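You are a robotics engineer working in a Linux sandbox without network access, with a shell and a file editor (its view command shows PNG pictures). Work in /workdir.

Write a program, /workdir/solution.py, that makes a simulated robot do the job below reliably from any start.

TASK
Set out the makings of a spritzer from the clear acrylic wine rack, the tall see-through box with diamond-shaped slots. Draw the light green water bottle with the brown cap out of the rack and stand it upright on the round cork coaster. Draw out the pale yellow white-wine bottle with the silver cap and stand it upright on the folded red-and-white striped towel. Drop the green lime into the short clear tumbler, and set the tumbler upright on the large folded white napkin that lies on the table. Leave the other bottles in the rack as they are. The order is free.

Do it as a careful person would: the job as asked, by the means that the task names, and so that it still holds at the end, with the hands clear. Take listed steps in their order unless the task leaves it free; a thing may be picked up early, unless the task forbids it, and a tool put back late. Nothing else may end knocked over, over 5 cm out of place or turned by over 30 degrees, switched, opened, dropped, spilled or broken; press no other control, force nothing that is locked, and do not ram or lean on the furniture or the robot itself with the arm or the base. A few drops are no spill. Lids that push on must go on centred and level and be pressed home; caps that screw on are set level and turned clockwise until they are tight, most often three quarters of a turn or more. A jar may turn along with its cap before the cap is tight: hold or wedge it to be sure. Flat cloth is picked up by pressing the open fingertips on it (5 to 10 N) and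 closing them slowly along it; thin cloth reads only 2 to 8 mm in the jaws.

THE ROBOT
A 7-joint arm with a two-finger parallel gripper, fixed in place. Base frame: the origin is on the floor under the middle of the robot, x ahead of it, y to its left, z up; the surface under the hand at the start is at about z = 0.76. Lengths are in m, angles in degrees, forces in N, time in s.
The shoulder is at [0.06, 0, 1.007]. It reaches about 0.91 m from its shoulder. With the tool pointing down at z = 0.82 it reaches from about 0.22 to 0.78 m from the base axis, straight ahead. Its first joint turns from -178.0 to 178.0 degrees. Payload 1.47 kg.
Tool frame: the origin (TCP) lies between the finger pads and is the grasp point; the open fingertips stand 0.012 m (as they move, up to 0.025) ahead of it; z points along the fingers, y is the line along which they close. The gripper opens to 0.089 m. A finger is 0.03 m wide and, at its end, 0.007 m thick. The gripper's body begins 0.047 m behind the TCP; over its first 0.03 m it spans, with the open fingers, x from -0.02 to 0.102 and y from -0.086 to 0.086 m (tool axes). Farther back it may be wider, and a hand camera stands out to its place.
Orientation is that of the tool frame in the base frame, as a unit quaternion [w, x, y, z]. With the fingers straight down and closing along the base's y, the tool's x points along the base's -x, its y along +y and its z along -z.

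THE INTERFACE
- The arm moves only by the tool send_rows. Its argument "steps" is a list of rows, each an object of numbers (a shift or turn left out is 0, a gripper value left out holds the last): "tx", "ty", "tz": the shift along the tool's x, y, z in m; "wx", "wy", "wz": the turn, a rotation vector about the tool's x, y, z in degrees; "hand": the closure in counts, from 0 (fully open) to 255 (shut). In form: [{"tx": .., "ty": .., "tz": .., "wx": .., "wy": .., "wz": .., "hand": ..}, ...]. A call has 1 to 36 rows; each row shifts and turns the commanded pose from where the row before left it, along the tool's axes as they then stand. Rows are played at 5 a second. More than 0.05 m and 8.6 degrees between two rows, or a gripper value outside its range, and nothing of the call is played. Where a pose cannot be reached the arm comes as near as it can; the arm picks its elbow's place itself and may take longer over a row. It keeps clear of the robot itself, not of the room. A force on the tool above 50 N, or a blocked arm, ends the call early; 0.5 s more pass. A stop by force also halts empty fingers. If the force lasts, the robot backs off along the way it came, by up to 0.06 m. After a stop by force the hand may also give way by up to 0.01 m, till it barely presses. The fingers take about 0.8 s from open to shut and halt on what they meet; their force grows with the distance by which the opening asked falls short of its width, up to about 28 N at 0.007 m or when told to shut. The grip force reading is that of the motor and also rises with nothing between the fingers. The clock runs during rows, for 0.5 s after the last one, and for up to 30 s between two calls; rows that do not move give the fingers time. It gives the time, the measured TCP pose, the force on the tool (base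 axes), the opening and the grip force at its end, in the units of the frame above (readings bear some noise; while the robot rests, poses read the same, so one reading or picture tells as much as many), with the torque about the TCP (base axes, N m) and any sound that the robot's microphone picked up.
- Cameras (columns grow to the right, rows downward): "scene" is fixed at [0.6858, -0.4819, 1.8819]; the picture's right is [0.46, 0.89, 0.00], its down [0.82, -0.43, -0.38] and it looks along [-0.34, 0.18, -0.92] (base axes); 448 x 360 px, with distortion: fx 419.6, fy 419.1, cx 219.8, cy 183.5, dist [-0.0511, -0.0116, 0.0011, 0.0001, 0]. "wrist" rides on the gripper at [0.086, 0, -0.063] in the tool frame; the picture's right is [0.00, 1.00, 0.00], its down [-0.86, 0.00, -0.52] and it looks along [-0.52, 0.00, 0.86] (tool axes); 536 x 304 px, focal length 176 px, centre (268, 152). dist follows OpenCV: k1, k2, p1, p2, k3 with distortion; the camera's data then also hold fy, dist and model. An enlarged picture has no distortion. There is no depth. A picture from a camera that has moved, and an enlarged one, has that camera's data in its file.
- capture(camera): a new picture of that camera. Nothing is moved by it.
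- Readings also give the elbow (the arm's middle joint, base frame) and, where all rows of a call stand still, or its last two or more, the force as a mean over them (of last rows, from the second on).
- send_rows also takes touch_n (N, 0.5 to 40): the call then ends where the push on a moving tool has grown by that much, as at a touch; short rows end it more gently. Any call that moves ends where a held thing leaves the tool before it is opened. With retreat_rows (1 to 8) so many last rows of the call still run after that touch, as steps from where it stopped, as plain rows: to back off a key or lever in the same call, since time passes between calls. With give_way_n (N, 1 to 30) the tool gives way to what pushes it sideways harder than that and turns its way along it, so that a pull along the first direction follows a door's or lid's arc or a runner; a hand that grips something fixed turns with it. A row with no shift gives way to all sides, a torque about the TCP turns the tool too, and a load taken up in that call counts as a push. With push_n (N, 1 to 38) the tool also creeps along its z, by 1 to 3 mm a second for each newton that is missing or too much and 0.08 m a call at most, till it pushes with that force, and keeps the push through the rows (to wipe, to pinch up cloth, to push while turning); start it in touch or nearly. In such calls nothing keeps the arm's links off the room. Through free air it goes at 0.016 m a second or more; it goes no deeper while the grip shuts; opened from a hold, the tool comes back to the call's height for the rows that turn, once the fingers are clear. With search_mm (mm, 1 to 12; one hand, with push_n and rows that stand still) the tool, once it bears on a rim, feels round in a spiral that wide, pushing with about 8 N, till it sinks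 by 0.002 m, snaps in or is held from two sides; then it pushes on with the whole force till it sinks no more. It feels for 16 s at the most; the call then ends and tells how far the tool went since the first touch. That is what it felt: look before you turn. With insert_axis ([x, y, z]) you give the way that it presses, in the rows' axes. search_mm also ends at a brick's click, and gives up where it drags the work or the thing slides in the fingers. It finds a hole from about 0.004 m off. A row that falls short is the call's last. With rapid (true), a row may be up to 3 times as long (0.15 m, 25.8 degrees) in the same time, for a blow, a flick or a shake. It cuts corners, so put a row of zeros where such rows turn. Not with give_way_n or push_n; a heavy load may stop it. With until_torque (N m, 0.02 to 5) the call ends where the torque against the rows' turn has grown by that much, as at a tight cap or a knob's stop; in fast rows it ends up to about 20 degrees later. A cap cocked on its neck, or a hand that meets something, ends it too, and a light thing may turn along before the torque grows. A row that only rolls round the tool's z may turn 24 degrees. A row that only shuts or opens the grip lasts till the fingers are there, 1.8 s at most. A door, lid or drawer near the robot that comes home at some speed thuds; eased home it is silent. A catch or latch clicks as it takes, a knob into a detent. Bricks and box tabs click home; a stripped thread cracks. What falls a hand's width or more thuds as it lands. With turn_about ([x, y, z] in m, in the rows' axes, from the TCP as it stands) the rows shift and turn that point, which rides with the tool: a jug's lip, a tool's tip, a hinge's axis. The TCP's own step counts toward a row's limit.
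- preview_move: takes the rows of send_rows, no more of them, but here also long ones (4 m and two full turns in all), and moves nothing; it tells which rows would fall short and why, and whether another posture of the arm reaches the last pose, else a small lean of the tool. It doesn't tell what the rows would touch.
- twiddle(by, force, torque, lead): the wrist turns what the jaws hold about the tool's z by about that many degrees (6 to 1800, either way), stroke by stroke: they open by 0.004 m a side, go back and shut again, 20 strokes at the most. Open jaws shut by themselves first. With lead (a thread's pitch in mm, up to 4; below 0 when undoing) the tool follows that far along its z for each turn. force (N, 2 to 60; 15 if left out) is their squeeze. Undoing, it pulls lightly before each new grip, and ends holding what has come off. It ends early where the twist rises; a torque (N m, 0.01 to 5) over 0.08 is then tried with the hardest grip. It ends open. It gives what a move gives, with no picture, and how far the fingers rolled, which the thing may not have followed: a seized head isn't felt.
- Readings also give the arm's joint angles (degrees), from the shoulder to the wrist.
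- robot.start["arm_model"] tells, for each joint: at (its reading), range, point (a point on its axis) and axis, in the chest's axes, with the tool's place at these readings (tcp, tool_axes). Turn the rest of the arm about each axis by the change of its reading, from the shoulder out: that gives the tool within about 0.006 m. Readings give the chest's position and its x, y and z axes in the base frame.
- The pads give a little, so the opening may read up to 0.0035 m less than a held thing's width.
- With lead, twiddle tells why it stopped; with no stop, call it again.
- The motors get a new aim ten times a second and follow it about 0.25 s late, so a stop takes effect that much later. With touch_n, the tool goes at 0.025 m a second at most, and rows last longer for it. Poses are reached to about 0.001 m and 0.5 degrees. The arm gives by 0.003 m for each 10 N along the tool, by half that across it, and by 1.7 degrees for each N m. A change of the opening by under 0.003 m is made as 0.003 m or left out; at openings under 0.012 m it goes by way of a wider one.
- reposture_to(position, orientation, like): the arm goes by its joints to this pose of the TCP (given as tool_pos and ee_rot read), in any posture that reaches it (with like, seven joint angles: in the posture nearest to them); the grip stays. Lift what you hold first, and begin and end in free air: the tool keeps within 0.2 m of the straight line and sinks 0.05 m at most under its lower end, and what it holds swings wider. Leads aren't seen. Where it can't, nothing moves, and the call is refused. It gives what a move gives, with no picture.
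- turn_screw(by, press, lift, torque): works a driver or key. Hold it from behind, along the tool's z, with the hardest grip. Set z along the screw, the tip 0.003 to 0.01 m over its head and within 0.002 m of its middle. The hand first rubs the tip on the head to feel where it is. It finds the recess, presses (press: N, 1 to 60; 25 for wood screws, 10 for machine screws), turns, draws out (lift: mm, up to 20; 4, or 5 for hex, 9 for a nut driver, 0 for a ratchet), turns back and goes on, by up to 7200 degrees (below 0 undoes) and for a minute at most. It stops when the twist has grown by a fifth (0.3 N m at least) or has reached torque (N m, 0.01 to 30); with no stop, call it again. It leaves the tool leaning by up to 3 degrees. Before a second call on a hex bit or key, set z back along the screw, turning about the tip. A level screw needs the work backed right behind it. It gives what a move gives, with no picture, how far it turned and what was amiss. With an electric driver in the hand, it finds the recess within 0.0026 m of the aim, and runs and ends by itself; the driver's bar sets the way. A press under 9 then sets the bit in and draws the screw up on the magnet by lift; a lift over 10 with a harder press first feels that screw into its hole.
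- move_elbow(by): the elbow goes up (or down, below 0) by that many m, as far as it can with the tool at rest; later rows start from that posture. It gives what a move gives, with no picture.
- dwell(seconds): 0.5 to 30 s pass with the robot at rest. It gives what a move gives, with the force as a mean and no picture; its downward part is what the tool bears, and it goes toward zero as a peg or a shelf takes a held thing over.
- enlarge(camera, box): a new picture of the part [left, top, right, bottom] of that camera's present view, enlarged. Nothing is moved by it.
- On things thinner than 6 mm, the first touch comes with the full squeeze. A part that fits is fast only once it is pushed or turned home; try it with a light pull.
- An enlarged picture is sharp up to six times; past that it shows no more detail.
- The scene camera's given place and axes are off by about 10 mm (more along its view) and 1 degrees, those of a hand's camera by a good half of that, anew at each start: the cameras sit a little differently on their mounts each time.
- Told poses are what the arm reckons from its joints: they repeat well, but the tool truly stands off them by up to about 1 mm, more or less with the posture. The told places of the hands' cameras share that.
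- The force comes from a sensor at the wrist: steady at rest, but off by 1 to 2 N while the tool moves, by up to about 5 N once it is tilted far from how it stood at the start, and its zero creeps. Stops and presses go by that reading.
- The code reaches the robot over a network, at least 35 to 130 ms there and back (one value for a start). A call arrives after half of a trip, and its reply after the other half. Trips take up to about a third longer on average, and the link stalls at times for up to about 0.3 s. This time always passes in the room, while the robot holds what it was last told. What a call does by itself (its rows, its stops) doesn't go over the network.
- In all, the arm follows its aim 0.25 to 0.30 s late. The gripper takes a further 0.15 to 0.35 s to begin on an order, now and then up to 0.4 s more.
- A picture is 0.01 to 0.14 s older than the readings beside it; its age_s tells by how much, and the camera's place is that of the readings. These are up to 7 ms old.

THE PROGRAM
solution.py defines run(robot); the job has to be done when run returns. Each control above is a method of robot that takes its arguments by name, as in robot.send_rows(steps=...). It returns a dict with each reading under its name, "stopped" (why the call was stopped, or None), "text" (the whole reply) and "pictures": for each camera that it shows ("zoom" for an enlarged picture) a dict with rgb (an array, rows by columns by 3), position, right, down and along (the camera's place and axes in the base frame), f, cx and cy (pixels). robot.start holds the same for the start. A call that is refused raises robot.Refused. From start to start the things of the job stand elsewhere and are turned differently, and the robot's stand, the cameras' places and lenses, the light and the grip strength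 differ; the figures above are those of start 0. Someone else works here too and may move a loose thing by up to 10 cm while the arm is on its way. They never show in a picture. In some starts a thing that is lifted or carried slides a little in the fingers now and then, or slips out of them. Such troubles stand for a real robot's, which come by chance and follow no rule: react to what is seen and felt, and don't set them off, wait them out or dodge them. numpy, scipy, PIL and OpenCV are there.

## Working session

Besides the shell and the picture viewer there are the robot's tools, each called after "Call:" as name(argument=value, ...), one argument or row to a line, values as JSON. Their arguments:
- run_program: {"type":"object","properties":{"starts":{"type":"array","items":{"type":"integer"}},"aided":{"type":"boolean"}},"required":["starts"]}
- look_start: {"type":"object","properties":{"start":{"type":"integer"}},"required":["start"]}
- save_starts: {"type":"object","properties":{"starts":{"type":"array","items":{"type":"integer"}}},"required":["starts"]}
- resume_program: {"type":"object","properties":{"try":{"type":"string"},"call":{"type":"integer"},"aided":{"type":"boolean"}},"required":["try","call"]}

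Start 0 reads:
time: 0.0
tool_pos: [0.056, -0.3658, 1.1598]
ee_rot: [0.0, 0.0, 1.0, 0.0]
contact_force: [0.0, 0.0, 0.0]
wrist_torque: [0.0, 0.0, 0.0]
gripper_width: 0.0887
gripper_force: 0.1
joint angles: [-90.0, -18.9, -0.5, 104.2, -0.2, 94.7, 89.5]
elbow: [0.0601, 0.0449, 1.3012]
chest position: [0.0, -0.0001, 1.0073]
chest axes: [[1.0, 0.0002, 0.0], [-0.0002, 1.0, 0.0], [0.0, 0.0, 1.0]]
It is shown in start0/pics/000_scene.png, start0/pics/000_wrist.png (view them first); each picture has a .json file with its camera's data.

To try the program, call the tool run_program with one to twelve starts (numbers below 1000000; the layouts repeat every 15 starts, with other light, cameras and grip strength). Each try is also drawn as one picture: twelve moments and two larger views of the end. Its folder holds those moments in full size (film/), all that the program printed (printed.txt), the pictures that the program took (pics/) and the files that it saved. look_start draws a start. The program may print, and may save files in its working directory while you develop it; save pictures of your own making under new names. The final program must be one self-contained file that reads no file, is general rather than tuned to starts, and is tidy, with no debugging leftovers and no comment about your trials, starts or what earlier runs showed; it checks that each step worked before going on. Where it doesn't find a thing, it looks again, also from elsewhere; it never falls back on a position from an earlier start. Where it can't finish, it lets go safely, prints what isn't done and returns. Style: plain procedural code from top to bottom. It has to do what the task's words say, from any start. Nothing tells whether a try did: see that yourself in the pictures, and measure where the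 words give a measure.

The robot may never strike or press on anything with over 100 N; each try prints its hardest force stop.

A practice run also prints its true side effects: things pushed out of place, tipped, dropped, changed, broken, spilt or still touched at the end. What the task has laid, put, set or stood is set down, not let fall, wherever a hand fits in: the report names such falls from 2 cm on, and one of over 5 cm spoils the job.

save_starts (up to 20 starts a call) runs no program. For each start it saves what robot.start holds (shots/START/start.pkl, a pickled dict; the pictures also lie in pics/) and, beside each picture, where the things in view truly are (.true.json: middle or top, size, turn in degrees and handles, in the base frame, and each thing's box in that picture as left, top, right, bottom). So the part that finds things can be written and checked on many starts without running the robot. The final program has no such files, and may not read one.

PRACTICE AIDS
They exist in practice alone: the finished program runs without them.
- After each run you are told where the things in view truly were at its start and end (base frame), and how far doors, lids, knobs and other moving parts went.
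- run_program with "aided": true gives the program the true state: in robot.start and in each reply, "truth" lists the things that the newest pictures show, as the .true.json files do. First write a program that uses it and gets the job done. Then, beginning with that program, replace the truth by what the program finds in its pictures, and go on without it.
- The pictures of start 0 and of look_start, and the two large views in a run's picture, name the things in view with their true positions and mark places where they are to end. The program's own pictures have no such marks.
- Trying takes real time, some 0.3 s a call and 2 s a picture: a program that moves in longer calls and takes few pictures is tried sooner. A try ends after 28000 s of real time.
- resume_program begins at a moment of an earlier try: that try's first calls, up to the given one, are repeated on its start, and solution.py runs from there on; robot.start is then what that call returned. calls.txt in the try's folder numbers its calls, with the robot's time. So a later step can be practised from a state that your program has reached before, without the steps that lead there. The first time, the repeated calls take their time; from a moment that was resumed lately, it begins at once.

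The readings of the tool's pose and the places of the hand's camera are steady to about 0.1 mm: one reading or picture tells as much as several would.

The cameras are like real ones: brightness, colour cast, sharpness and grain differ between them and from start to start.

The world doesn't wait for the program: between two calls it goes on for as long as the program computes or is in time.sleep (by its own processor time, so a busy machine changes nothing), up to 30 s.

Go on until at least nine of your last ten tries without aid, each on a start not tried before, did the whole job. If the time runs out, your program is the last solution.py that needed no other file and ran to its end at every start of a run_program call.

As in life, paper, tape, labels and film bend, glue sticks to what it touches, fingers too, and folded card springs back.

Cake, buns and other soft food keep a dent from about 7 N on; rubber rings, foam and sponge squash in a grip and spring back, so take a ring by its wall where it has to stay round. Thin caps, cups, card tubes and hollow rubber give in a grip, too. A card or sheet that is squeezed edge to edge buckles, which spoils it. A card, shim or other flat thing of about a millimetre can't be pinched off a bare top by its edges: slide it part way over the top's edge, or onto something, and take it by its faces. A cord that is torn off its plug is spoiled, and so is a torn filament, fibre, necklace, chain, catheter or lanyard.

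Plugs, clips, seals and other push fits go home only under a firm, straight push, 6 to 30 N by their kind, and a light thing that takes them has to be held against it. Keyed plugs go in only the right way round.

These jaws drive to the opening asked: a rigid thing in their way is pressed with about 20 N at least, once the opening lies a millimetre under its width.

```bash
cd /workdir && ls -laR . | head -50 && cat start0/pics/*.json; nproc; free -g; python3 -V; pip list 2>/dev/null
```

```text
.:
total 16
drwxr-xr-x  4 agent agent 4096 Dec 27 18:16 .
drwxr-xr-x 22 root  root  4096 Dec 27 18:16 ..
drwxr-xr-x  2 agent agent 4096 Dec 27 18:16 pics
drwxr-xr-x  3 agent agent 4096 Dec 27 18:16 start0

./pics:
total 8
drwxr-xr-x 2 agent agent 4096 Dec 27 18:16 .
drwxr-xr-x 4 agent agent 4096 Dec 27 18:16 ..

./start0:
total 12
drwxr-xr-x 3 agent agent 4096 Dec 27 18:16 .
drwxr-xr-x 4 agent agent 4096 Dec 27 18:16 ..
drwxr-xr-x 2 agent agent 4096 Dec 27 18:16 pics

./start0/pics:
total 524
drwxr-xr-x 2 agent agent   4096 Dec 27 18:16 .
drwxr-xr-x 3 agent agent   4096 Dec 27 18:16 ..
-rw-r--r-- 1 agent agent    275 Jan  1  1970 000_scene.json
-rw-r--r-- 1 agent agent 254768 Jan  1  1970 000_scene.png
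-rw-r--r-- 1 agent agent    196 Jan  1  1970 000_wrist.json
-rw-r--r-- 1 agent agent 258060 Jan  1  1970 000_wrist.png
{"position": [0.6858, -0.4819, 1.8819], "right": [0.4607, 0.8875, 0.0], "down": [0.8206, -0.426, -0.381], "along": [-0.3382, 0.1756, -0.9246], "f": 419.6, "cx": 219.8, "cy": 183.5, "fy": 419.1, "dist": [-0.0511, -0.0116, 0.0011, 0.0001, 0], "model": "radial", "age_s": 0.043}{"position": [-0.03, -0.3657, 1.2217], "right": [-0.0007, 1.0, -0.0003], "down": [0.8559, 0.0007, 0.5172], "along": [0.5172, 0.0001, -0.8559], "f": 175.9, "cx": 268.0, "cy": 152.0, "age_s": 0.026}2
               total        used        free      shared  buff/cache   available
Mem:               3           0           3           0           0           3
Swap:              0           0           0
Python 3.13.15
```

View /workdir/start0/pics/000_scene.png

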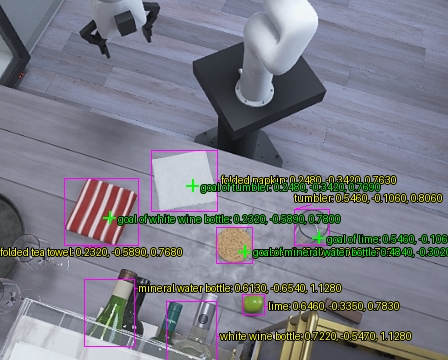

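View /workdir/start0/pics/000_wrist.png

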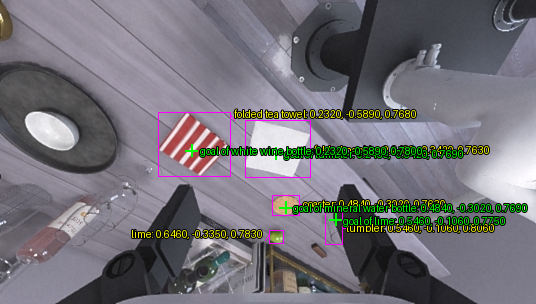

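Call:
save_starts(
  starts=[0,1,2,3,4,5,6,7,8,9,10,11,12,13,14],
)

```text
shots/0: start.pkl, pics/000_scene.true.json, pics/000_wrist.true.json
shots/1: start.pkl, pics/000_scene.true.json, pics/000_wrist.true.json
shots/2: start.pkl, pics/000_scene.true.json, pics/000_wrist.true.json
shots/3: start.pkl, pics/000_scene.true.json, pics/000_wrist.true.json
shots/4: start.pkl, pics/000_scene.true.json, pics/000_wrist.true.json
shots/5: start.pkl, pics/000_scene.true.json, pics/000_wrist.true.json
shots/6: start.pkl, pics/000_scene.true.json, pics/000_wrist.true.json
shots/7: start.pkl, pics/000_scene.true.json, pics/000_wrist.true.json
shots/8: start.pkl, pics/000_scene.true.json, pics/000_wrist.true.json
shots/9: start.pkl, pics/000_scene.true.json, pics/000_wrist.true.json
shots/10: start.pkl, pics/000_scene.true.json, pics/000_wrist.true.json
shots/11: start.pkl, pics/000_scene.true.json, pics/000_wrist.true.json
shots/12: start.pkl, pics/000_scene.true.json, pics/000_wrist.true.json
shots/13: start.pkl, pics/000_scene.true.json, pics/000_wrist.true.json
shots/14: start.pkl, pics/000_scene.true.json, pics/000_wrist.true.json
```

Call:
look_start(
  start=1,
)

```text
time: 0.0
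tool_pos: [0.0709, -0.4229, 1.0657]
ee_rot: [0.0, -0.001, 1.0, 0.0]
contact_force: [0.0, 0.0, 0.0]
wrist_torque: [0.0, 0.0, 0.0]
gripper_width: 0.0888
gripper_force: 0.0
joint angles: [-88.6, -10.9, 0.0, 112.4, 0.0, 78.6, 91.4]
elbow: [0.06, 0.0039, 1.3051]
chest position: [0.0001, -0.0001, 1.0069]
chest axes: [[1.0, 0.0002, 0.0], [-0.0002, 1.0, 0.0], [0.0, 0.0, 1.0]]
pictures: runs/002_start1/pics/000_scene.png, runs/002_start1/pics/000_wrist.png
```

```bash
cd /workdir && ls -R shots/0 runs; cat shots/0/pics/*.true.json; python3 -c "
import pickle,pprint
d=pickle.load(open('shots/0/start.pkl','rb'))
for k,v in d.items():
    if k=='pictures':
        for c,p in v.items(): print(c,{a:(b if a!='rgb' else b.shape) for a,b in p.items()})
    else: print(k); pprint.pprint(v)
"; python3 -c "
import cv2,scipy,numpy;print(cv2.__version__,scipy.__version__,numpy.__version__)
try:
    import matplotlib;print('mpl')
except Exception as e: print(e)
"
```

```text
runs:
002_start1

runs/002_start1:
pics

runs/002_start1/pics:
000_scene.json
000_scene.png
000_wrist.json
000_wrist.png

shots/0:
pics
start.pkl

shots/0/pics:
000_scene.json
000_scene.png
000_scene.true.json
000_wrist.json
000_wrist.png
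000_wrist.true.json
{"time_s": 0.0, "things": [{"name": "mineral water bottle", "centre": [0.613, -0.654, 1.128], "size": [0.078, 0.078, 0.28], "yaw": 45.0, "tilt": 91, "foot_top_z": [1.087, 1.168], "box": [84, 279, 134, 346]}, {"name": "coaster", "centre": [0.484, -0.302, 0.763], "size": [0.1, 0.1, 0.006], "yaw": 50.0, "tilt": 0, "foot_top_z": [0.76, 0.766], "box": [216, 227, 252, 263]}, {"name": "lime", "centre": [0.646, -0.335, 0.783], "size": [0.059, 0.048, 0.046], "yaw": 84.0, "tilt": 0, "foot_top_z": [0.76, 0.806], "box": [242, 294, 264, 314]}, {"name": "tumbler", "centre": [0.546, -0.106, 0.806], "size": [0.08, 0.078, 0.092], "yaw": 64.0, "tilt": 0, "foot_top_z": [0.76, 0.852], "box": [294, 209, 329, 245]}, {"name": "folded napkin", "centre": [0.248, -0.342, 0.763], "size": [0.166, 0.166, 0.006], "yaw": 165.0, "tilt": 0, "foot_top_z": [0.76, 0.767], "box": [151, 150, 217, 211]}, {"name": "white wine bottle", "centre": [0.722, -0.547, 1.128], "size": [0.076, 0.076, 0.302], "yaw": 45.0, "tilt": 90, "foot_top_z": [1.089, 1.166], "box": [166, 301, 216, 372]}, {"name": "folded tea towel", "centre": [0.232, -0.589, 0.768], "size": [0.158, 0.164, 0.017], "yaw": -135.0, "tilt": 0, "foot_top_z": [0.76, 0.777], "box": [64, 178, 138, 245]}]}{"time_s": 0.0, "things": [{"name": "mineral water bottle", "centre": [0.613, -0.654, 1.128], "size": [0.078, 0.078, 0.28], "yaw": 45.0, "tilt": 91, "foot_top_z": [1.087, 1.168]}, {"name": "coaster", "centre": [0.484, -0.302, 0.763], "size": [0.1, 0.1, 0.006], "yaw": 50.0, "tilt": 0, "foot_top_z": [0.76, 0.766], "box": [272, 195, 299, 215]}, {"name": "lime", "centre": [0.646, -0.335, 0.783], "size": [0.059, 0.048, 0.046], "yaw": 84.0, "tilt": 0, "foot_top_z": [0.76, 0.806], "box": [269, 230, 283, 243]}, {"name": "tumbler", "centre": [0.546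, -0.106, 0.806], "size": [0.08, 0.078, 0.092], "yaw": 64.0, "tilt": 0, "foot_top_z": [0.76, 0.852], "box": [325, 210, 342, 244]}, {"name": "folded napkin", "centre": [0.248, -0.342, 0.763], "size": [0.166, 0.166, 0.006], "yaw": 165.0, "tilt": 0, "foot_top_z": [0.76, 0.767], "box": [245, 120, 310, 177]}, {"name": "white wine bottle", "centre": [0.722, -0.547, 1.128], "size": [0.076, 0.076, 0.302], "yaw": 45.0, "tilt": 90, "foot_top_z": [1.089, 1.166]}, {"name": "folded tea towel", "centre": [0.232, -0.589, 0.768], "size": [0.158, 0.164, 0.017], "yaw": -135.0, "tilt": 0, "foot_top_z": [0.76, 0.777], "box": [158, 112, 230, 176]}]}stopped
None
text
('time: 0.0\n'
 'tool_pos: [0.056, -0.3658, 1.1598]\n'
 'ee_rot: [0.0, 0.0, 1.0, 0.0]\n'
 'contact_force: [0.0, 0.0, 0.0]\n'
 'wrist_torque: [0.0, 0.0, 0.0]\n'
 'gripper_width: 0.0887\n'
 'gripper_force: 0.1\n'
 'joint angles: [-90.0, -18.9, -0.5, 104.2, -0.2, 94.7, 89.5]\n'
 'elbow: [0.0601, 0.0449, 1.3012]\n'
 'chest position: [0.0, -0.0001, 1.0073]\n'
 'chest axes: [[1.0, 0.0002, 0.0], [-0.0002, 1.0, 0.0], [0.0, 0.0, 1.0]]')
time
0.0
tool_pos
[0.056, -0.3658, 1.1598]
ee_rot
[0.0, 0.0, 1.0, 0.0]
contact_force
[0.0, 0.0, 0.0]
wrist_torque
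[0.0, 0.0, 0.0]
gripper_width
0.0887
gripper_force
0.1
joint angles
[-90.0, -18.9, -0.5, 104.2, -0.2, 94.7, 89.5]
elbow
[0.0601, 0.0449, 1.3012]
chest position
[0.0, -0.0001, 1.0073]
chest axes
[[1.0, 0.0002, 0.0], [-0.0002, 1.0, 0.0], [0.0, 0.0, 1.0]]
scene {'position': array([ 0.6858, -0.4819,  1.8819]), 'right': array([0.4607, 0.8875, 0.    ]), 'down': array([ 0.8206, -0.426 , -0.381 ]), 'along': array([-0.3382,  0.1756, -0.9246]), 'f': 419.6, 'cx': 219.8, 'cy': 183.5, 'fy': 419.1, 'dist': array([-0.0511, -0.0116,  0.0011,  0.0001,  0.    ]), 'model': 'radial', 'age_s': 0.043, 'rgb': (360, 448, 3)}
wrist {'position': array([-0.03  , -0.3657,  1.2217]), 'right': array([-7.e-04,  1.e+00, -3.e-04]), 'down': array([8.559e-01, 7.000e-04, 5.172e-01]), 'along': array([ 5.172e-01,  1.000e-04, -8.559e-01]), 'f': 175.9, 'cx': 268.0, 'cy': 152.0, 'age_s': 0.026, 'rgb': (304, 536, 3)}
arm_model
{'at': [-90.02, -18.89, -0.47, 104.21, -0.16, 94.66, 89.5],
 'axis': [[0.0, 0.0, 1.0],
          [1.0, -0.0004, 0.0],
          [0.0001, 0.3237, 0.9461],
          [1.0, -0.0082, 0.0027],
          [-0.0084, -0.9966, 0.0816],
          [1.0, -0.0085, -0.0001],
          [-0.0001, -0.0004, -1.0]],
 'point': [[0.06, 0.0, 0.0],
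           [0.06, 0.0, 0.0],
           [0.06, 0.0949, 0.2772],
           [0.0596, 0.0452, 0.2942],
           [0.0565, -0.2898, 0.3994],
           [0.0565, -0.2898, 0.3994],
           [0.0559, -0.3659, 0.3024]],
 'range': [[-175.0, 175.0],
           [-116.0, 118.0],
           [-175.0, 175.0],
           [-3.0, 181.0],
           [-175.0, 175.0],
           [-95.0, 178.0],
           [-175.0, 175.0]],
 'slides': [False, False, False, False, False, False, False],
 'tcp': [0.0559, -0.3659, 0.1526],
 'tool_axes': [[-1.0, -0.0003, 0.0001],
               [-0.0003, 1.0, -0.0004],
               [-0.0001, -0.0004, -1.0]]}
4.12.0 1.16.1 2.3.5
No module named 'matplotlib'
```

```bash
cd /workdir && mkdir -p tmp && python3 -c "
import cv2,numpy as np,pickle
ims=[]
for s in range(15):
    d=pickle.load(open(f'shots/{s}/start.pkl','rb'))
    im=d['pictures']['scene']['rgb'][:,:,::-1].copy()
    print(im.shape, d['pictures']['scene']['position'],d['pictures']['scene']['along'],d['pictures']['scene']['f'], d['pictures']['wrist']['rgb'].shape,d['pictures']['wrist']['f'], d['tool_pos'])
    im=cv2.resize(im,(448,360))
    cv2.putText(im,str(s),(5,20),0,0.7,(0,255,255),2)
    ims.append(im)
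ims.append(ims[0]*0)
cv2.imwrite('tmp/m.png',np.vstack([np.hstack(ims[i*4:i*4+4]) for i in range(4)]))
"
```

```text
(360, 448, 3) [ 0.6858 -0.4819  1.8819] [-0.3382  0.1756 -0.9246] 419.6 (304, 536, 3) 175.9 [0.056, -0.3658, 1.1598]
(360, 448, 3) [ 0.6257 -0.3793  1.8757] [-0.2725  0.0043 -0.9621] 362.7 (304, 536, 3) 175.9 [0.0709, -0.4229, 1.0657]
(360, 448, 3) [ 0.3509 -0.5356  1.9854] [-0.1175  0.2805 -0.9526] 355.1 (304, 536, 3) 175.9 [0.3087, -0.273, 1.1716]
(360, 448, 3) [ 0.717  -0.6593  1.867 ] [-0.3589  0.348  -0.8661] 462.7 (304, 536, 3) 175.9 [0.4273, -0.2242, 1.1191]
(360, 448, 3) [ 0.8282 -0.3649  1.8686] [-0.4014  0.0882 -0.9116] 407.9 (304, 536, 3) 175.9 [0.2658, -0.2616, 1.1018]
(360, 448, 3) [ 0.6827 -0.132   1.8782] [-0.3674 -0.111  -0.9234] 364.2 (304, 536, 3) 175.9 [0.2226, -0.4452, 1.1463]
(360, 448, 3) [ 0.3525 -0.5039  1.9019] [ 0.0806  0.1819 -0.98  ] 355.4 (304, 536, 3) 175.9 [0.3616, -0.0207, 1.1352]
(360, 448, 3) [ 0.6168 -0.4022  1.9604] [-0.1873  0.109  -0.9762] 388.3 (304, 536, 3) 175.9 [0.2247, -0.277, 1.1727]
(360, 448, 3) [ 0.6626 -0.8045  1.9102] [-0.2227  0.397  -0.8904] 381.8 (304, 536, 3) 175.9 [0.2636, -0.2807, 1.1699]
(360, 448, 3) [ 0.531  -0.2708  1.8967] [-0.1391  0.0391 -0.9895] 357.5 (304, 536, 3) 175.9 [0.3597, -0.0757, 1.1258]
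(360, 448, 3) [0.6513 0.3921 1.872 ] [-0.1503 -0.275  -0.9496] 332.2 (304, 536, 3) 175.9 [0.303, 0.1038, 1.1614]
(360, 448, 3) [ 0.2569 -0.6557  1.9317] [ 0.0024  0.3231 -0.9464] 332.0 (304, 536, 3) 175.9 [0.3407, -0.1334, 1.1193]
(360, 448, 3) [ 0.2695 -0.4355  1.9959] [-0.0479  0.1711 -0.9841] 347.2 (304, 536, 3) 175.9 [0.1277, -0.3526, 1.0929]
(360, 448, 3) [ 0.5701 -0.3253  1.9711] [-0.1834  0.0903 -0.9789] 374.3 (304, 536, 3) 175.9 [0.356, -0.295, 1.1156]
(360, 448, 3) [ 0.7402 -0.4012  1.8842] [-0.3949  0.1668 -0.9034] 462.7 (304, 536, 3) 175.9 [0.1181, -0.3914, 1.1623]
```

View /workdir/tmp/m.png

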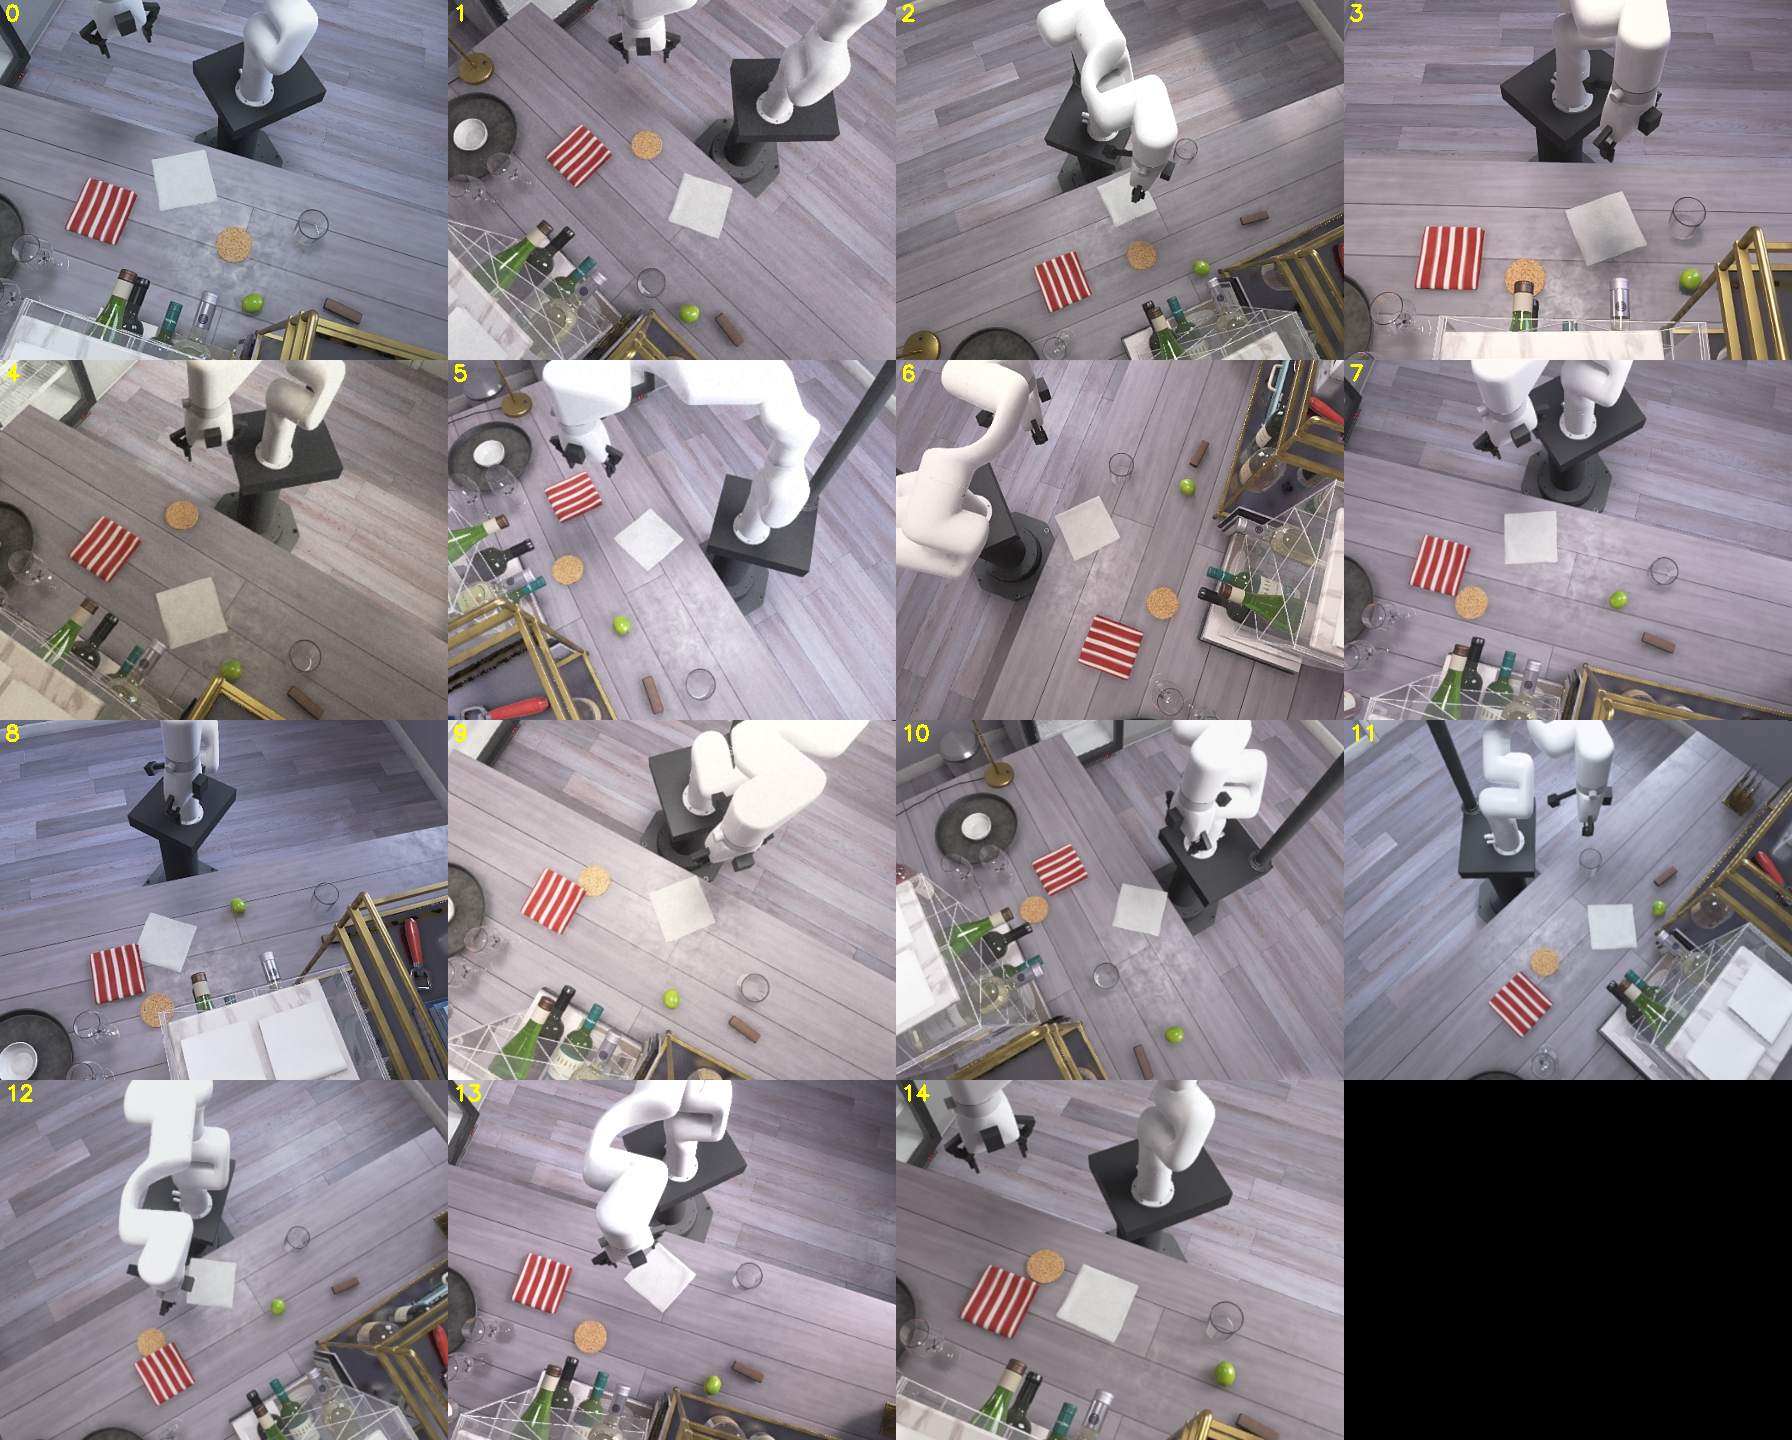

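```bash
cd /workdir && python3 -c "
import json
for s in range(15):
    T={}
    for c in ['scene','wrist']:
        for t in json.load(open(f'shots/{s}/pics/000_{c}.true.json'))['things']: T.setdefault(t['name'],t)
    print(s)
    for n in sorted(T):
        t=T[n]; print('   ',n,t['centre'],t['size'],t['yaw'],t['tilt'],t['foot_top_z'], {k:v for k,v in t.items() if k not in ['name','centre','size','yaw','tilt','foot_top_z','box']})
"
```

```text
0
    coaster [0.484, -0.302, 0.763] [0.1, 0.1, 0.006] 50.0 0 [0.76, 0.766] {}
    folded napkin [0.248, -0.342, 0.763] [0.166, 0.166, 0.006] 165.0 0 [0.76, 0.767] {}
    folded tea towel [0.232, -0.589, 0.768] [0.158, 0.164, 0.017] -135.0 0 [0.76, 0.777] {}
    lime [0.646, -0.335, 0.783] [0.059, 0.048, 0.046] 84.0 0 [0.76, 0.806] {}
    mineral water bottle [0.613, -0.654, 1.128] [0.078, 0.078, 0.28] 45.0 91 [1.087, 1.168] {}
    tumbler [0.546, -0.106, 0.806] [0.08, 0.078, 0.092] 64.0 0 [0.76, 0.852] {}
    white wine bottle [0.722, -0.547, 1.128] [0.076, 0.076, 0.302] 45.0 90 [1.089, 1.166] {}
1
    coaster [0.199, -0.44, 0.763] [0.1, 0.1, 0.006] -27.0 0 [0.76, 0.766] {}
    folded napkin [0.401, -0.271, 0.763] [0.166, 0.166, 0.006] 160.0 0 [0.76, 0.767] {}
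    folded tea towel [0.232, -0.659, 0.768] [0.158, 0.164, 0.017] -135.0 0 [0.76, 0.777] {}
    lime [0.722, -0.319, 0.783] [0.059, 0.048, 0.046] -72.0 0 [0.76, 0.806] {}
    mineral water bottle [0.613, -0.725, 1.128] [0.078, 0.078, 0.28] 45.0 91 [1.087, 1.168] {}
    tumbler [0.634, -0.423, 0.806] [0.08, 0.078, 0.092] 25.0 0 [0.76, 0.852] {}
    white wine bottle [0.722, -0.618, 1.128] [0.076, 0.076, 0.302] 45.0 90 [1.089, 1.166] {}
2
    coaster [0.377, -0.405, 0.763] [0.1, 0.1, 0.006] -137.0 0 [0.76, 0.766] {}
    foil capsule [0.452, -0.565, 0.979] [0.033, 0.033, 0.056] 45.0 90 [0.962, 0.995] {}
    folded napkin [0.252, -0.235, 0.763] [0.166, 0.166, 0.006] 138.0 0 [0.76, 0.767] {}
    folded tea towel [0.161, -0.589, 0.768] [0.158, 0.164, 0.017] -135.0 0 [0.76, 0.777] {}
    lime [0.58, -0.372, 0.783] [0.059, 0.048, 0.046] -174.0 0 [0.76, 0.806] {}
    mineral water bottle [0.542, -0.654, 1.128] [0.078, 0.078, 0.28] 45.0 91 [1.087, 1.168] {}
    screw cap [0.549, -0.445, 1.127] [0.032, 0.031, 0.019] 45.0 90 [1.112, 1.143] {}
    tumbler [0.387, -0.013, 0.806] [0.08, 0.078, 0.092] 160.0 0 [0.76, 0.852] {}
    white wine bottle [0.652, -0.548, 1.128] [0.076, 0.076, 0.302] 45.0 90 [1.089, 1.166] {}
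3
    coaster [0.4, -0.489, 0.763] [0.1, 0.1, 0.006] 38.0 0 [0.76, 0.766] {}
    foil capsule [0.523, -0.565, 0.979] [0.033, 0.033, 0.056] 45.0 90 [0.962, 0.995] {}
    folded napkin [0.439, -0.25, 0.763] [0.166, 0.166, 0.006] -113.0 0 [0.76, 0.767] {}
    folded tea towel [0.232, -0.589, 0.768] [0.158, 0.164, 0.017] -135.0 0 [0.76, 0.777] {}
    lime [0.68, -0.206, 0.783] [0.059, 0.048, 0.046] -91.0 0 [0.76, 0.806] {}
    mineral water bottle [0.613, -0.654, 1.128] [0.078, 0.078, 0.28] 45.0 91 [1.087, 1.168] {}
    screw cap [0.62, -0.445, 1.127] [0.032, 0.031, 0.019] 45.0 90 [1.112, 1.143] {}
    tumbler [0.573, -0.105, 0.806] [0.08, 0.078, 0.092] -96.0 0 [0.76, 0.852] {}
    white wine bottle [0.722, -0.547, 1.128] [0.076, 0.076, 0.302] 45.0 90 [1.089, 1.166] {}
4
    coaster [0.239, -0.348, 0.763] [0.1, 0.1, 0.006] -73.0 0 [0.76, 0.766] {}
    folded napkin [0.545, -0.375, 0.763] [0.166, 0.166, 0.006] -85.0 0 [0.76, 0.767] {}
    folded tea towel [0.302, -0.589, 0.768] [0.158, 0.164, 0.017] -135.0 0 [0.76, 0.777] {}
    lime [0.723, -0.303, 0.783] [0.059, 0.048, 0.046] 99.0 0 [0.76, 0.806] {}
    mineral water bottle [0.683, -0.654, 1.128] [0.078, 0.078, 0.28] 45.0 91 [1.087, 1.168] {}
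    screw cap [0.589, -0.559, 1.127] [0.033, 0.032, 0.019] 45.0 91 [1.11, 1.143] {}
    tumbler [0.735, -0.119, 0.806] [0.08, 0.078, 0.092] 137.0 0 [0.76, 0.852] {}
    white wine bottle [0.793, -0.547, 1.128] [0.076, 0.076, 0.302] 45.0 90 [1.089, 1.166] {}
5
    acrylic wine rack [0.597, -0.671, 1.072] [0.316, 0.193, 0.464] -135.0 0 [0.84, 1.304] {}
    black-labelled wine bottle [0.506, -0.689, 0.979] [0.08, 0.08, 0.303] 45.0 90 [0.939, 1.019] {}
    coaster [0.383, -0.54, 0.763] [0.1, 0.1, 0.006] 172.0 0 [0.76, 0.766] {}
    foil capsule [0.417, -0.6, 0.979] [0.033, 0.033, 0.056] 45.0 90 [0.962, 0.995] {}
    folded napkin [0.206, -0.322, 0.763] [0.166, 0.166, 0.006] 60.0 0 [0.76, 0.767] {}
    folded tea towel [0.125, -0.624, 0.768] [0.158, 0.164, 0.017] -135.0 0 [0.76, 0.777] {}
    lime [0.506, -0.316, 0.783] [0.059, 0.048, 0.046] 59.0 0 [0.76, 0.806] {}
    mineral water bottle [0.507, -0.69, 1.128] [0.078, 0.078, 0.28] 45.0 91 [1.087, 1.168] {}
    screw cap [0.412, -0.595, 1.127] [0.033, 0.032, 0.019] 45.0 91 [1.11, 1.143] {}
    tumbler [0.606, -0.054, 0.806] [0.08, 0.078, 0.092] 75.0 0 [0.76, 0.852] {}
    white wine bottle [0.616, -0.583, 1.128] [0.076, 0.076, 0.302] 45.0 90 [1.089, 1.166] {}
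6
    coaster [0.504, -0.535, 0.763] [0.1, 0.1, 0.006] -160.0 0 [0.76, 0.766] {}
    folded napkin [0.389, -0.211, 0.763] [0.166, 0.166, 0.006] 2.0 0 [0.76, 0.767] {}
    folded tea towel [0.302, -0.589, 0.768] [0.158, 0.164, 0.017] -135.0 0 [0.76, 0.777] {}
    lime [0.746, -0.227, 0.783] [0.059, 0.048, 0.046] -80.0 0 [0.76, 0.806] {}
    mineral water bottle [0.683, -0.654, 1.128] [0.078, 0.078, 0.28] 45.0 91 [1.087, 1.168] {}
    tumbler [0.565, -0.091, 0.806] [0.08, 0.078, 0.092] -84.0 0 [0.76, 0.852] {}
    white wine bottle [0.793, -0.547, 1.128] [0.076, 0.076, 0.302] 45.0 90 [1.089, 1.166] {}
7
    coaster [0.418, -0.593, 0.763] [0.1, 0.1, 0.006] 55.0 0 [0.76, 0.766] {}
    folded napkin [0.332, -0.338, 0.763] [0.166, 0.166, 0.006] -118.0 0 [0.76, 0.767] {}
    folded tea towel [0.267, -0.624, 0.768] [0.158, 0.164, 0.017] -135.0 0 [0.76, 0.777] {}
    lime [0.638, -0.208, 0.783] [0.059, 0.048, 0.046] 104.0 0 [0.76, 0.806] {}
    mineral water bottle [0.648, -0.689, 1.128] [0.078, 0.078, 0.28] 45.0 91 [1.087, 1.168] {}
    tumbler [0.634, -0.058, 0.806] [0.08, 0.078, 0.092] 24.0 0 [0.76, 0.852] {}
    white wine bottle [0.758, -0.583, 1.128] [0.076, 0.076, 0.302] 45.0 90 [1.089, 1.166] {}
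8
    coaster [0.4, -0.69, 0.763] [0.1, 0.1, 0.006] -93.0 0 [0.76, 0.766] {}
    folded napkin [0.296, -0.497, 0.763] [0.166, 0.166, 0.006] -77.0 0 [0.76, 0.767] {}
    folded tea towel [0.231, -0.66, 0.772] [0.158, 0.164, 0.017] -135.0 2 [0.76, 0.784] {}
    lime [0.438, -0.273, 0.783] [0.059, 0.048, 0.046] -24.0 0 [0.76, 0.806] {}
    mineral water bottle [0.613, -0.725, 1.128] [0.078, 0.078, 0.28] 45.0 91 [1.087, 1.168] {}
    screw cap [0.62, -0.516, 1.127] [0.032, 0.031, 0.019] 45.0 90 [1.112, 1.143] {}
    tumbler [0.674, -0.118, 0.806] [0.08, 0.078, 0.092] 116.0 0 [0.76, 0.852] {}
    white wine bottle [0.722, -0.618, 1.128] [0.076, 0.076, 0.302] 45.0 90 [1.089, 1.166] {}
9
    coaster [0.241, -0.415, 0.763] [0.1, 0.1, 0.006] -11.0 0 [0.76, 0.766] {}
    folded napkin [0.402, -0.172, 0.763] [0.166, 0.166, 0.006] 95.0 0 [0.76, 0.767] {}
    folded tea towel [0.267, -0.554, 0.771] [0.158, 0.164, 0.017] -135.0 2 [0.759, 0.783] {}
    lime [0.656, -0.283, 0.783] [0.059, 0.048, 0.046] -2.0 0 [0.76, 0.806] {}
    mineral water bottle [0.648, -0.619, 1.128] [0.078, 0.078, 0.28] 45.0 91 [1.087, 1.168] {}
    screw cap [0.655, -0.41, 1.127] [0.032, 0.031, 0.019] 45.0 90 [1.112, 1.143] {}
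    tumbler [0.688, -0.046, 0.806] [0.08, 0.078, 0.092] 14.0 0 [0.76, 0.852] {}
    white wine bottle [0.758, -0.512, 1.128] [0.076, 0.076, 0.302] 45.0 90 [1.089, 1.166] {}
10
    coaster [0.727, -0.058, 0.763] [0.1, 0.1, 0.006] -33.0 0 [0.76, 0.766] {}
    folded napkin [0.4, 0.12, 0.763] [0.166, 0.166, 0.006] -42.0 0 [0.76, 0.767] {}
    folded tea towel [0.58, -0.153, 0.768] [0.158, 0.164, 0.017] -90.0 0 [0.76, 0.777] {}
    lime [0.518, 0.528, 0.783] [0.059, 0.048, 0.046] 171.0 0 [0.76, 0.806] {}
    mineral water bottle [0.896, 0.07, 1.128] [0.078, 0.078, 0.28] 90.0 91 [1.087, 1.168] {}
    tumbler [0.617, 0.276, 0.806] [0.08, 0.078, 0.092] 36.0 0 [0.76, 0.852] {}
    white wine bottle [0.898, 0.223, 1.128] [0.076, 0.076, 0.302] 90.0 90 [1.089, 1.166] {}
11
    coaster [0.207, -0.484, 0.763] [0.1, 0.1, 0.006] 137.0 0 [0.76, 0.766] {}
    folded napkin [0.451, -0.359, 0.763] [0.166, 0.166, 0.006] -88.0 0 [0.76, 0.767] {}
    folded tea towel [0.126, -0.624, 0.768] [0.158, 0.164, 0.017] -135.0 0 [0.76, 0.777] {}
    lime [0.624, -0.302, 0.783] [0.059, 0.048, 0.046] 101.0 0 [0.76, 0.806] {}
    mineral water bottle [0.507, -0.689, 1.128] [0.078, 0.078, 0.28] 45.0 91 [1.087, 1.168] {}
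    screw cap [0.514, -0.48, 1.127] [0.032, 0.031, 0.019] 45.0 90 [1.112, 1.143] {}
    tumbler [0.375, -0.13, 0.806] [0.08, 0.078, 0.092] 5.0 0 [0.76, 0.852] {}
    white wine bottle [0.616, -0.583, 1.128] [0.076, 0.076, 0.302] 45.0 90 [1.089, 1.166] {}
12
    coaster [0.052, -0.539, 0.763] [0.1, 0.1, 0.006] 153.0 0 [0.76, 0.766] {}
    foil capsule [0.417, -0.6, 0.979] [0.033, 0.033, 0.056] 45.0 90 [0.962, 0.995] {}
    folded napkin [0.198, -0.281, 0.763] [0.166, 0.166, 0.006] -81.0 0 [0.76, 0.767] {}
    folded tea towel [0.126, -0.624, 0.772] [0.158, 0.164, 0.017] -135.0 2 [0.76, 0.783] {}
    lime [0.446, -0.308, 0.783] [0.059, 0.048, 0.046] 95.0 0 [0.76, 0.806] {}
    mineral water bottle [0.507, -0.689, 1.128] [0.078, 0.078, 0.28] 45.0 91 [1.087, 1.168] {}
    screw cap [0.412, -0.595, 1.127] [0.033, 0.032, 0.019] 45.0 91 [1.11, 1.143] {}
    tumbler [0.45, -0.064, 0.806] [0.08, 0.078, 0.092] 40.0 0 [0.76, 0.852] {}
    white wine bottle [0.616, -0.583, 1.128] [0.076, 0.076, 0.302] 45.0 90 [1.089, 1.166] {}
13
    coaster [0.455, -0.52, 0.763] [0.1, 0.1, 0.006] 35.0 0 [0.76, 0.766] {}
    foil capsule [0.523, -0.565, 0.979] [0.033, 0.033, 0.056] 45.0 90 [0.962, 0.995] {}
    folded napkin [0.385, -0.24, 0.763] [0.166, 0.166, 0.006] 22.0 0 [0.76, 0.767] {}
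    folded tea towel [0.232, -0.589, 0.768] [0.158, 0.164, 0.017] -135.0 0 [0.76, 0.777] {}
    lime [0.755, -0.251, 0.783] [0.059, 0.048, 0.046] -53.0 0 [0.76, 0.806] {}
    mineral water bottle [0.613, -0.654, 1.128] [0.078, 0.078, 0.28] 45.0 91 [1.087, 1.168] {}
    screw cap [0.62, -0.445, 1.127] [0.032, 0.031, 0.019] 45.0 90 [1.112, 1.143] {}
    tumbler [0.515, -0.005, 0.806] [0.08, 0.078, 0.092] -140.0 0 [0.76, 0.852] {}
    white wine bottle [0.722, -0.547, 1.128] [0.076, 0.076, 0.302] 45.0 90 [1.089, 1.166] {}
14
    coaster [0.184, -0.376, 0.763] [0.1, 0.1, 0.006] -47.0 0 [0.76, 0.766] {}
    folded napkin [0.331, -0.283, 0.763] [0.166, 0.166, 0.006] 133.0 0 [0.76, 0.767] {}
    folded tea towel [0.232, -0.518, 0.768] [0.158, 0.164, 0.017] -135.0 0 [0.76, 0.777] {}
    lime [0.629, -0.076, 0.783] [0.059, 0.048, 0.046] 157.0 0 [0.76, 0.806] {}
    mineral water bottle [0.613, -0.583, 1.128] [0.078, 0.078, 0.28] 45.0 91 [1.087, 1.168] {}
    screw cap [0.518, -0.489, 1.127] [0.033, 0.032, 0.019] 45.0 91 [1.11, 1.143] {}
    tumbler [0.519, -0.027, 0.806] [0.08, 0.078, 0.092] 121.0 0 [0.76, 0.852] {}
    white wine bottle [0.722, -0.477, 1.128] [0.076, 0.076, 0.302] 45.0 90 [1.089, 1.166] {}
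```

```bash
cd /workdir && python3 -c "
import cv2,numpy as np,pickle
ims=[]
for s in range(15):
    d=pickle.load(open(f'shots/{s}/start.pkl','rb'))
    im=d['pictures']['wrist']['rgb'][:,:,::-1].copy()
    print(s,d['tool_pos'],d['ee_rot'],d['text'].split('joint angles')[1].split('\n')[0], d['text'].split('chest position')[1].split('\n')[0:2])
    cv2.putText(im,str(s),(5,20),0,0.7,(0,255,255),2)
    ims.append(im)
cv2.imwrite('tmp/m.png',np.vstack([np.hstack(ims[i*3:i*3+3]) for i in range(5)]))
"
```

```text
0 [0.056, -0.3658, 1.1598] [0.0, 0.0, 1.0, 0.0] : [-90.0, -18.9, -0.5, 104.2, -0.2, 94.7, 89.5] [': [0.0, -0.0001, 1.0073]', 'chest axes: [[1.0, 0.0002, 0.0], [-0.0002, 1.0, 0.0], [0.0, 0.0, 1.0]]']
1 [0.0709, -0.4229, 1.0657] [0.0, -0.001, 1.0, 0.0] : [-88.6, -10.9, 0.0, 112.4, 0.0, 78.6, 91.4] [': [0.0001, -0.0001, 1.0069]', 'chest axes: [[1.0, 0.0002, 0.0], [-0.0002, 1.0, 0.0], [0.0, 0.0, 1.0]]']
2 [0.3087, -0.273, 1.1716] [-0.001, 0.0, 1.0, 0.001] : [-30.8, -18.0, -12.9, 100.8, -4.0, 96.9, 136.4] [': [0.0001, 0.0, 1.0071]', 'chest axes: [[1.0, 0.0, 0.0], [0.0, 1.0, 0.0], [0.0, 0.0, 1.0]]']
3 [0.4273, -0.2242, 1.1191] [-0.001, -0.002, 1.0, 0.001] : [-40.0, -8.5, 7.8, 101.0, 1.1, 87.5, 147.4] [': [-0.0001, -0.0, 1.0069]', 'chest axes: [[1.0, 0.0002, 0.0], [-0.0002, 1.0, 0.0], [0.0, 0.0, 1.0]]']
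4 [0.2658, -0.2616, 1.1018] [-0.001, -0.001, 1.0, 0.0] : [-51.9, -27.6, 0.0, 120.9, 0.0, 86.8, 128.1] [': [0.0, 0.0, 1.0069]', 'chest axes: [[1.0, 0.0002, 0.0], [-0.0002, 1.0, 0.0], [0.0, 0.0, 1.0]]']
5 [0.2226, -0.4452, 1.1463] [0.0, 0.0, 1.0, 0.0] : [-69.8, 1.5, -0.1, 85.7, 0.0, 92.9, 110.1] [': [-0.0001, -0.0001, 1.007]', 'chest axes: [[1.0, 0.0, 0.0], [0.0, 1.0, 0.0], [0.0, 0.0, 1.0]]']
6 [0.3616, -0.0207, 1.1352] [0.0, 0.0, 1.0, 0.0] : [77.7, -56.7, -39.6, 114.9, -34.7, 110.7, -140.4] [': [0.0, -0.0002, 1.0069]', 'chest axes: [[1.0, 0.0002, 0.0], [-0.0002, 1.0, 0.0], [0.0, 0.0, 1.0]]']
7 [0.2247, -0.277, 1.1727] [0.0, 0.0, 1.0, 0.0] : [-59.7, -26.0, 0.3, 107.7, 0.1, 98.3, 120.6] [': [-0.0, -0.0001, 1.007]', 'chest axes: [[1.0, 0.0002, 0.0], [-0.0002, 1.0, 0.0], [0.0, 0.0, 1.0]]']
8 [0.2636, -0.2807, 1.1699] [0.0, 0.0, 1.0, 0.0] : [-54.7, -21.8, 0.5, 104.9, 0.2, 96.9, 125.7] [': [0.0001, 0.0001, 1.0071]', 'chest axes: [[1.0, 0.0002, 0.0], [-0.0002, 1.0, 0.0], [0.0, 0.0, 1.0]]']
9 [0.3597, -0.0757, 1.1258] [0.0, 0.0, 1.0, 0.0] : [-96.9, -57.5, 41.0, 115.8, 36.0, 109.8, 122.0] [': [0.0, 0.0001, 1.007]', 'chest axes: [[1.0, 0.0002, 0.0], [-0.0002, 1.0, 0.0], [0.0, 0.0, 1.0]]']
10 [0.303, 0.1038, 1.1614] [0.0, 0.0, 1.0, 0.0] : [60.6, -41.5, -20.3, 116.5, -13.7, 102.8, -137.9] [': [-0.0003, -0.0, 1.007]', 'chest axes: [[1.0, -0.0002, 0.0], [0.0002, 1.0, 0.0], [0.0, 0.0, 1.0]]']
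11 [0.3407, -0.1334, 1.1193] [0.0, 0.0, 1.0, 0.0] : [-95.1, -49.3, 39.4, 118.2, 29.4, 102.0, 119.8] [': [-0.0001, 0.0002, 1.0071]', 'chest axes: [[1.0, 0.0002, 0.0], [-0.0002, 1.0, 0.0], [0.0, 0.0, 1.0]]']
12 [0.1277, -0.3526, 1.0929] [0.0, -0.001, 1.0, 0.0] : [-79.3, -22.9, 0.1, 118.7, 0.0, 84.2, 100.7] [': [-0.0, -0.0, 1.0071]', 'chest axes: [[1.0, 0.0002, 0.0], [-0.0002, 1.0, 0.0], [0.0, 0.0, 1.0]]']
13 [0.356, -0.295, 1.1156] [-0.001, -0.001, 1.0, 0.0] : [-28.3, -11.4, -14.5, 104.2, -2.9, 86.9, 137.6] [': [0.0001, -0.0, 1.0072]', 'chest axes: [[1.0, 0.0002, 0.0], [-0.0002, 1.0, 0.0], [0.0, 0.0, 1.0]]']
14 [0.1181, -0.3914, 1.1623] [0.0, 0.0, 1.0, 0.0] : [-80.5, -13.1, -0.9, 98.4, -0.2, 94.7, 98.6] [': [-0.0001, -0.0001, 1.007]', 'chest axes: [[1.0, 0.0002, 0.0], [-0.0002, 1.0, 0.0], [0.0, 0.0, 1.0]]']
```

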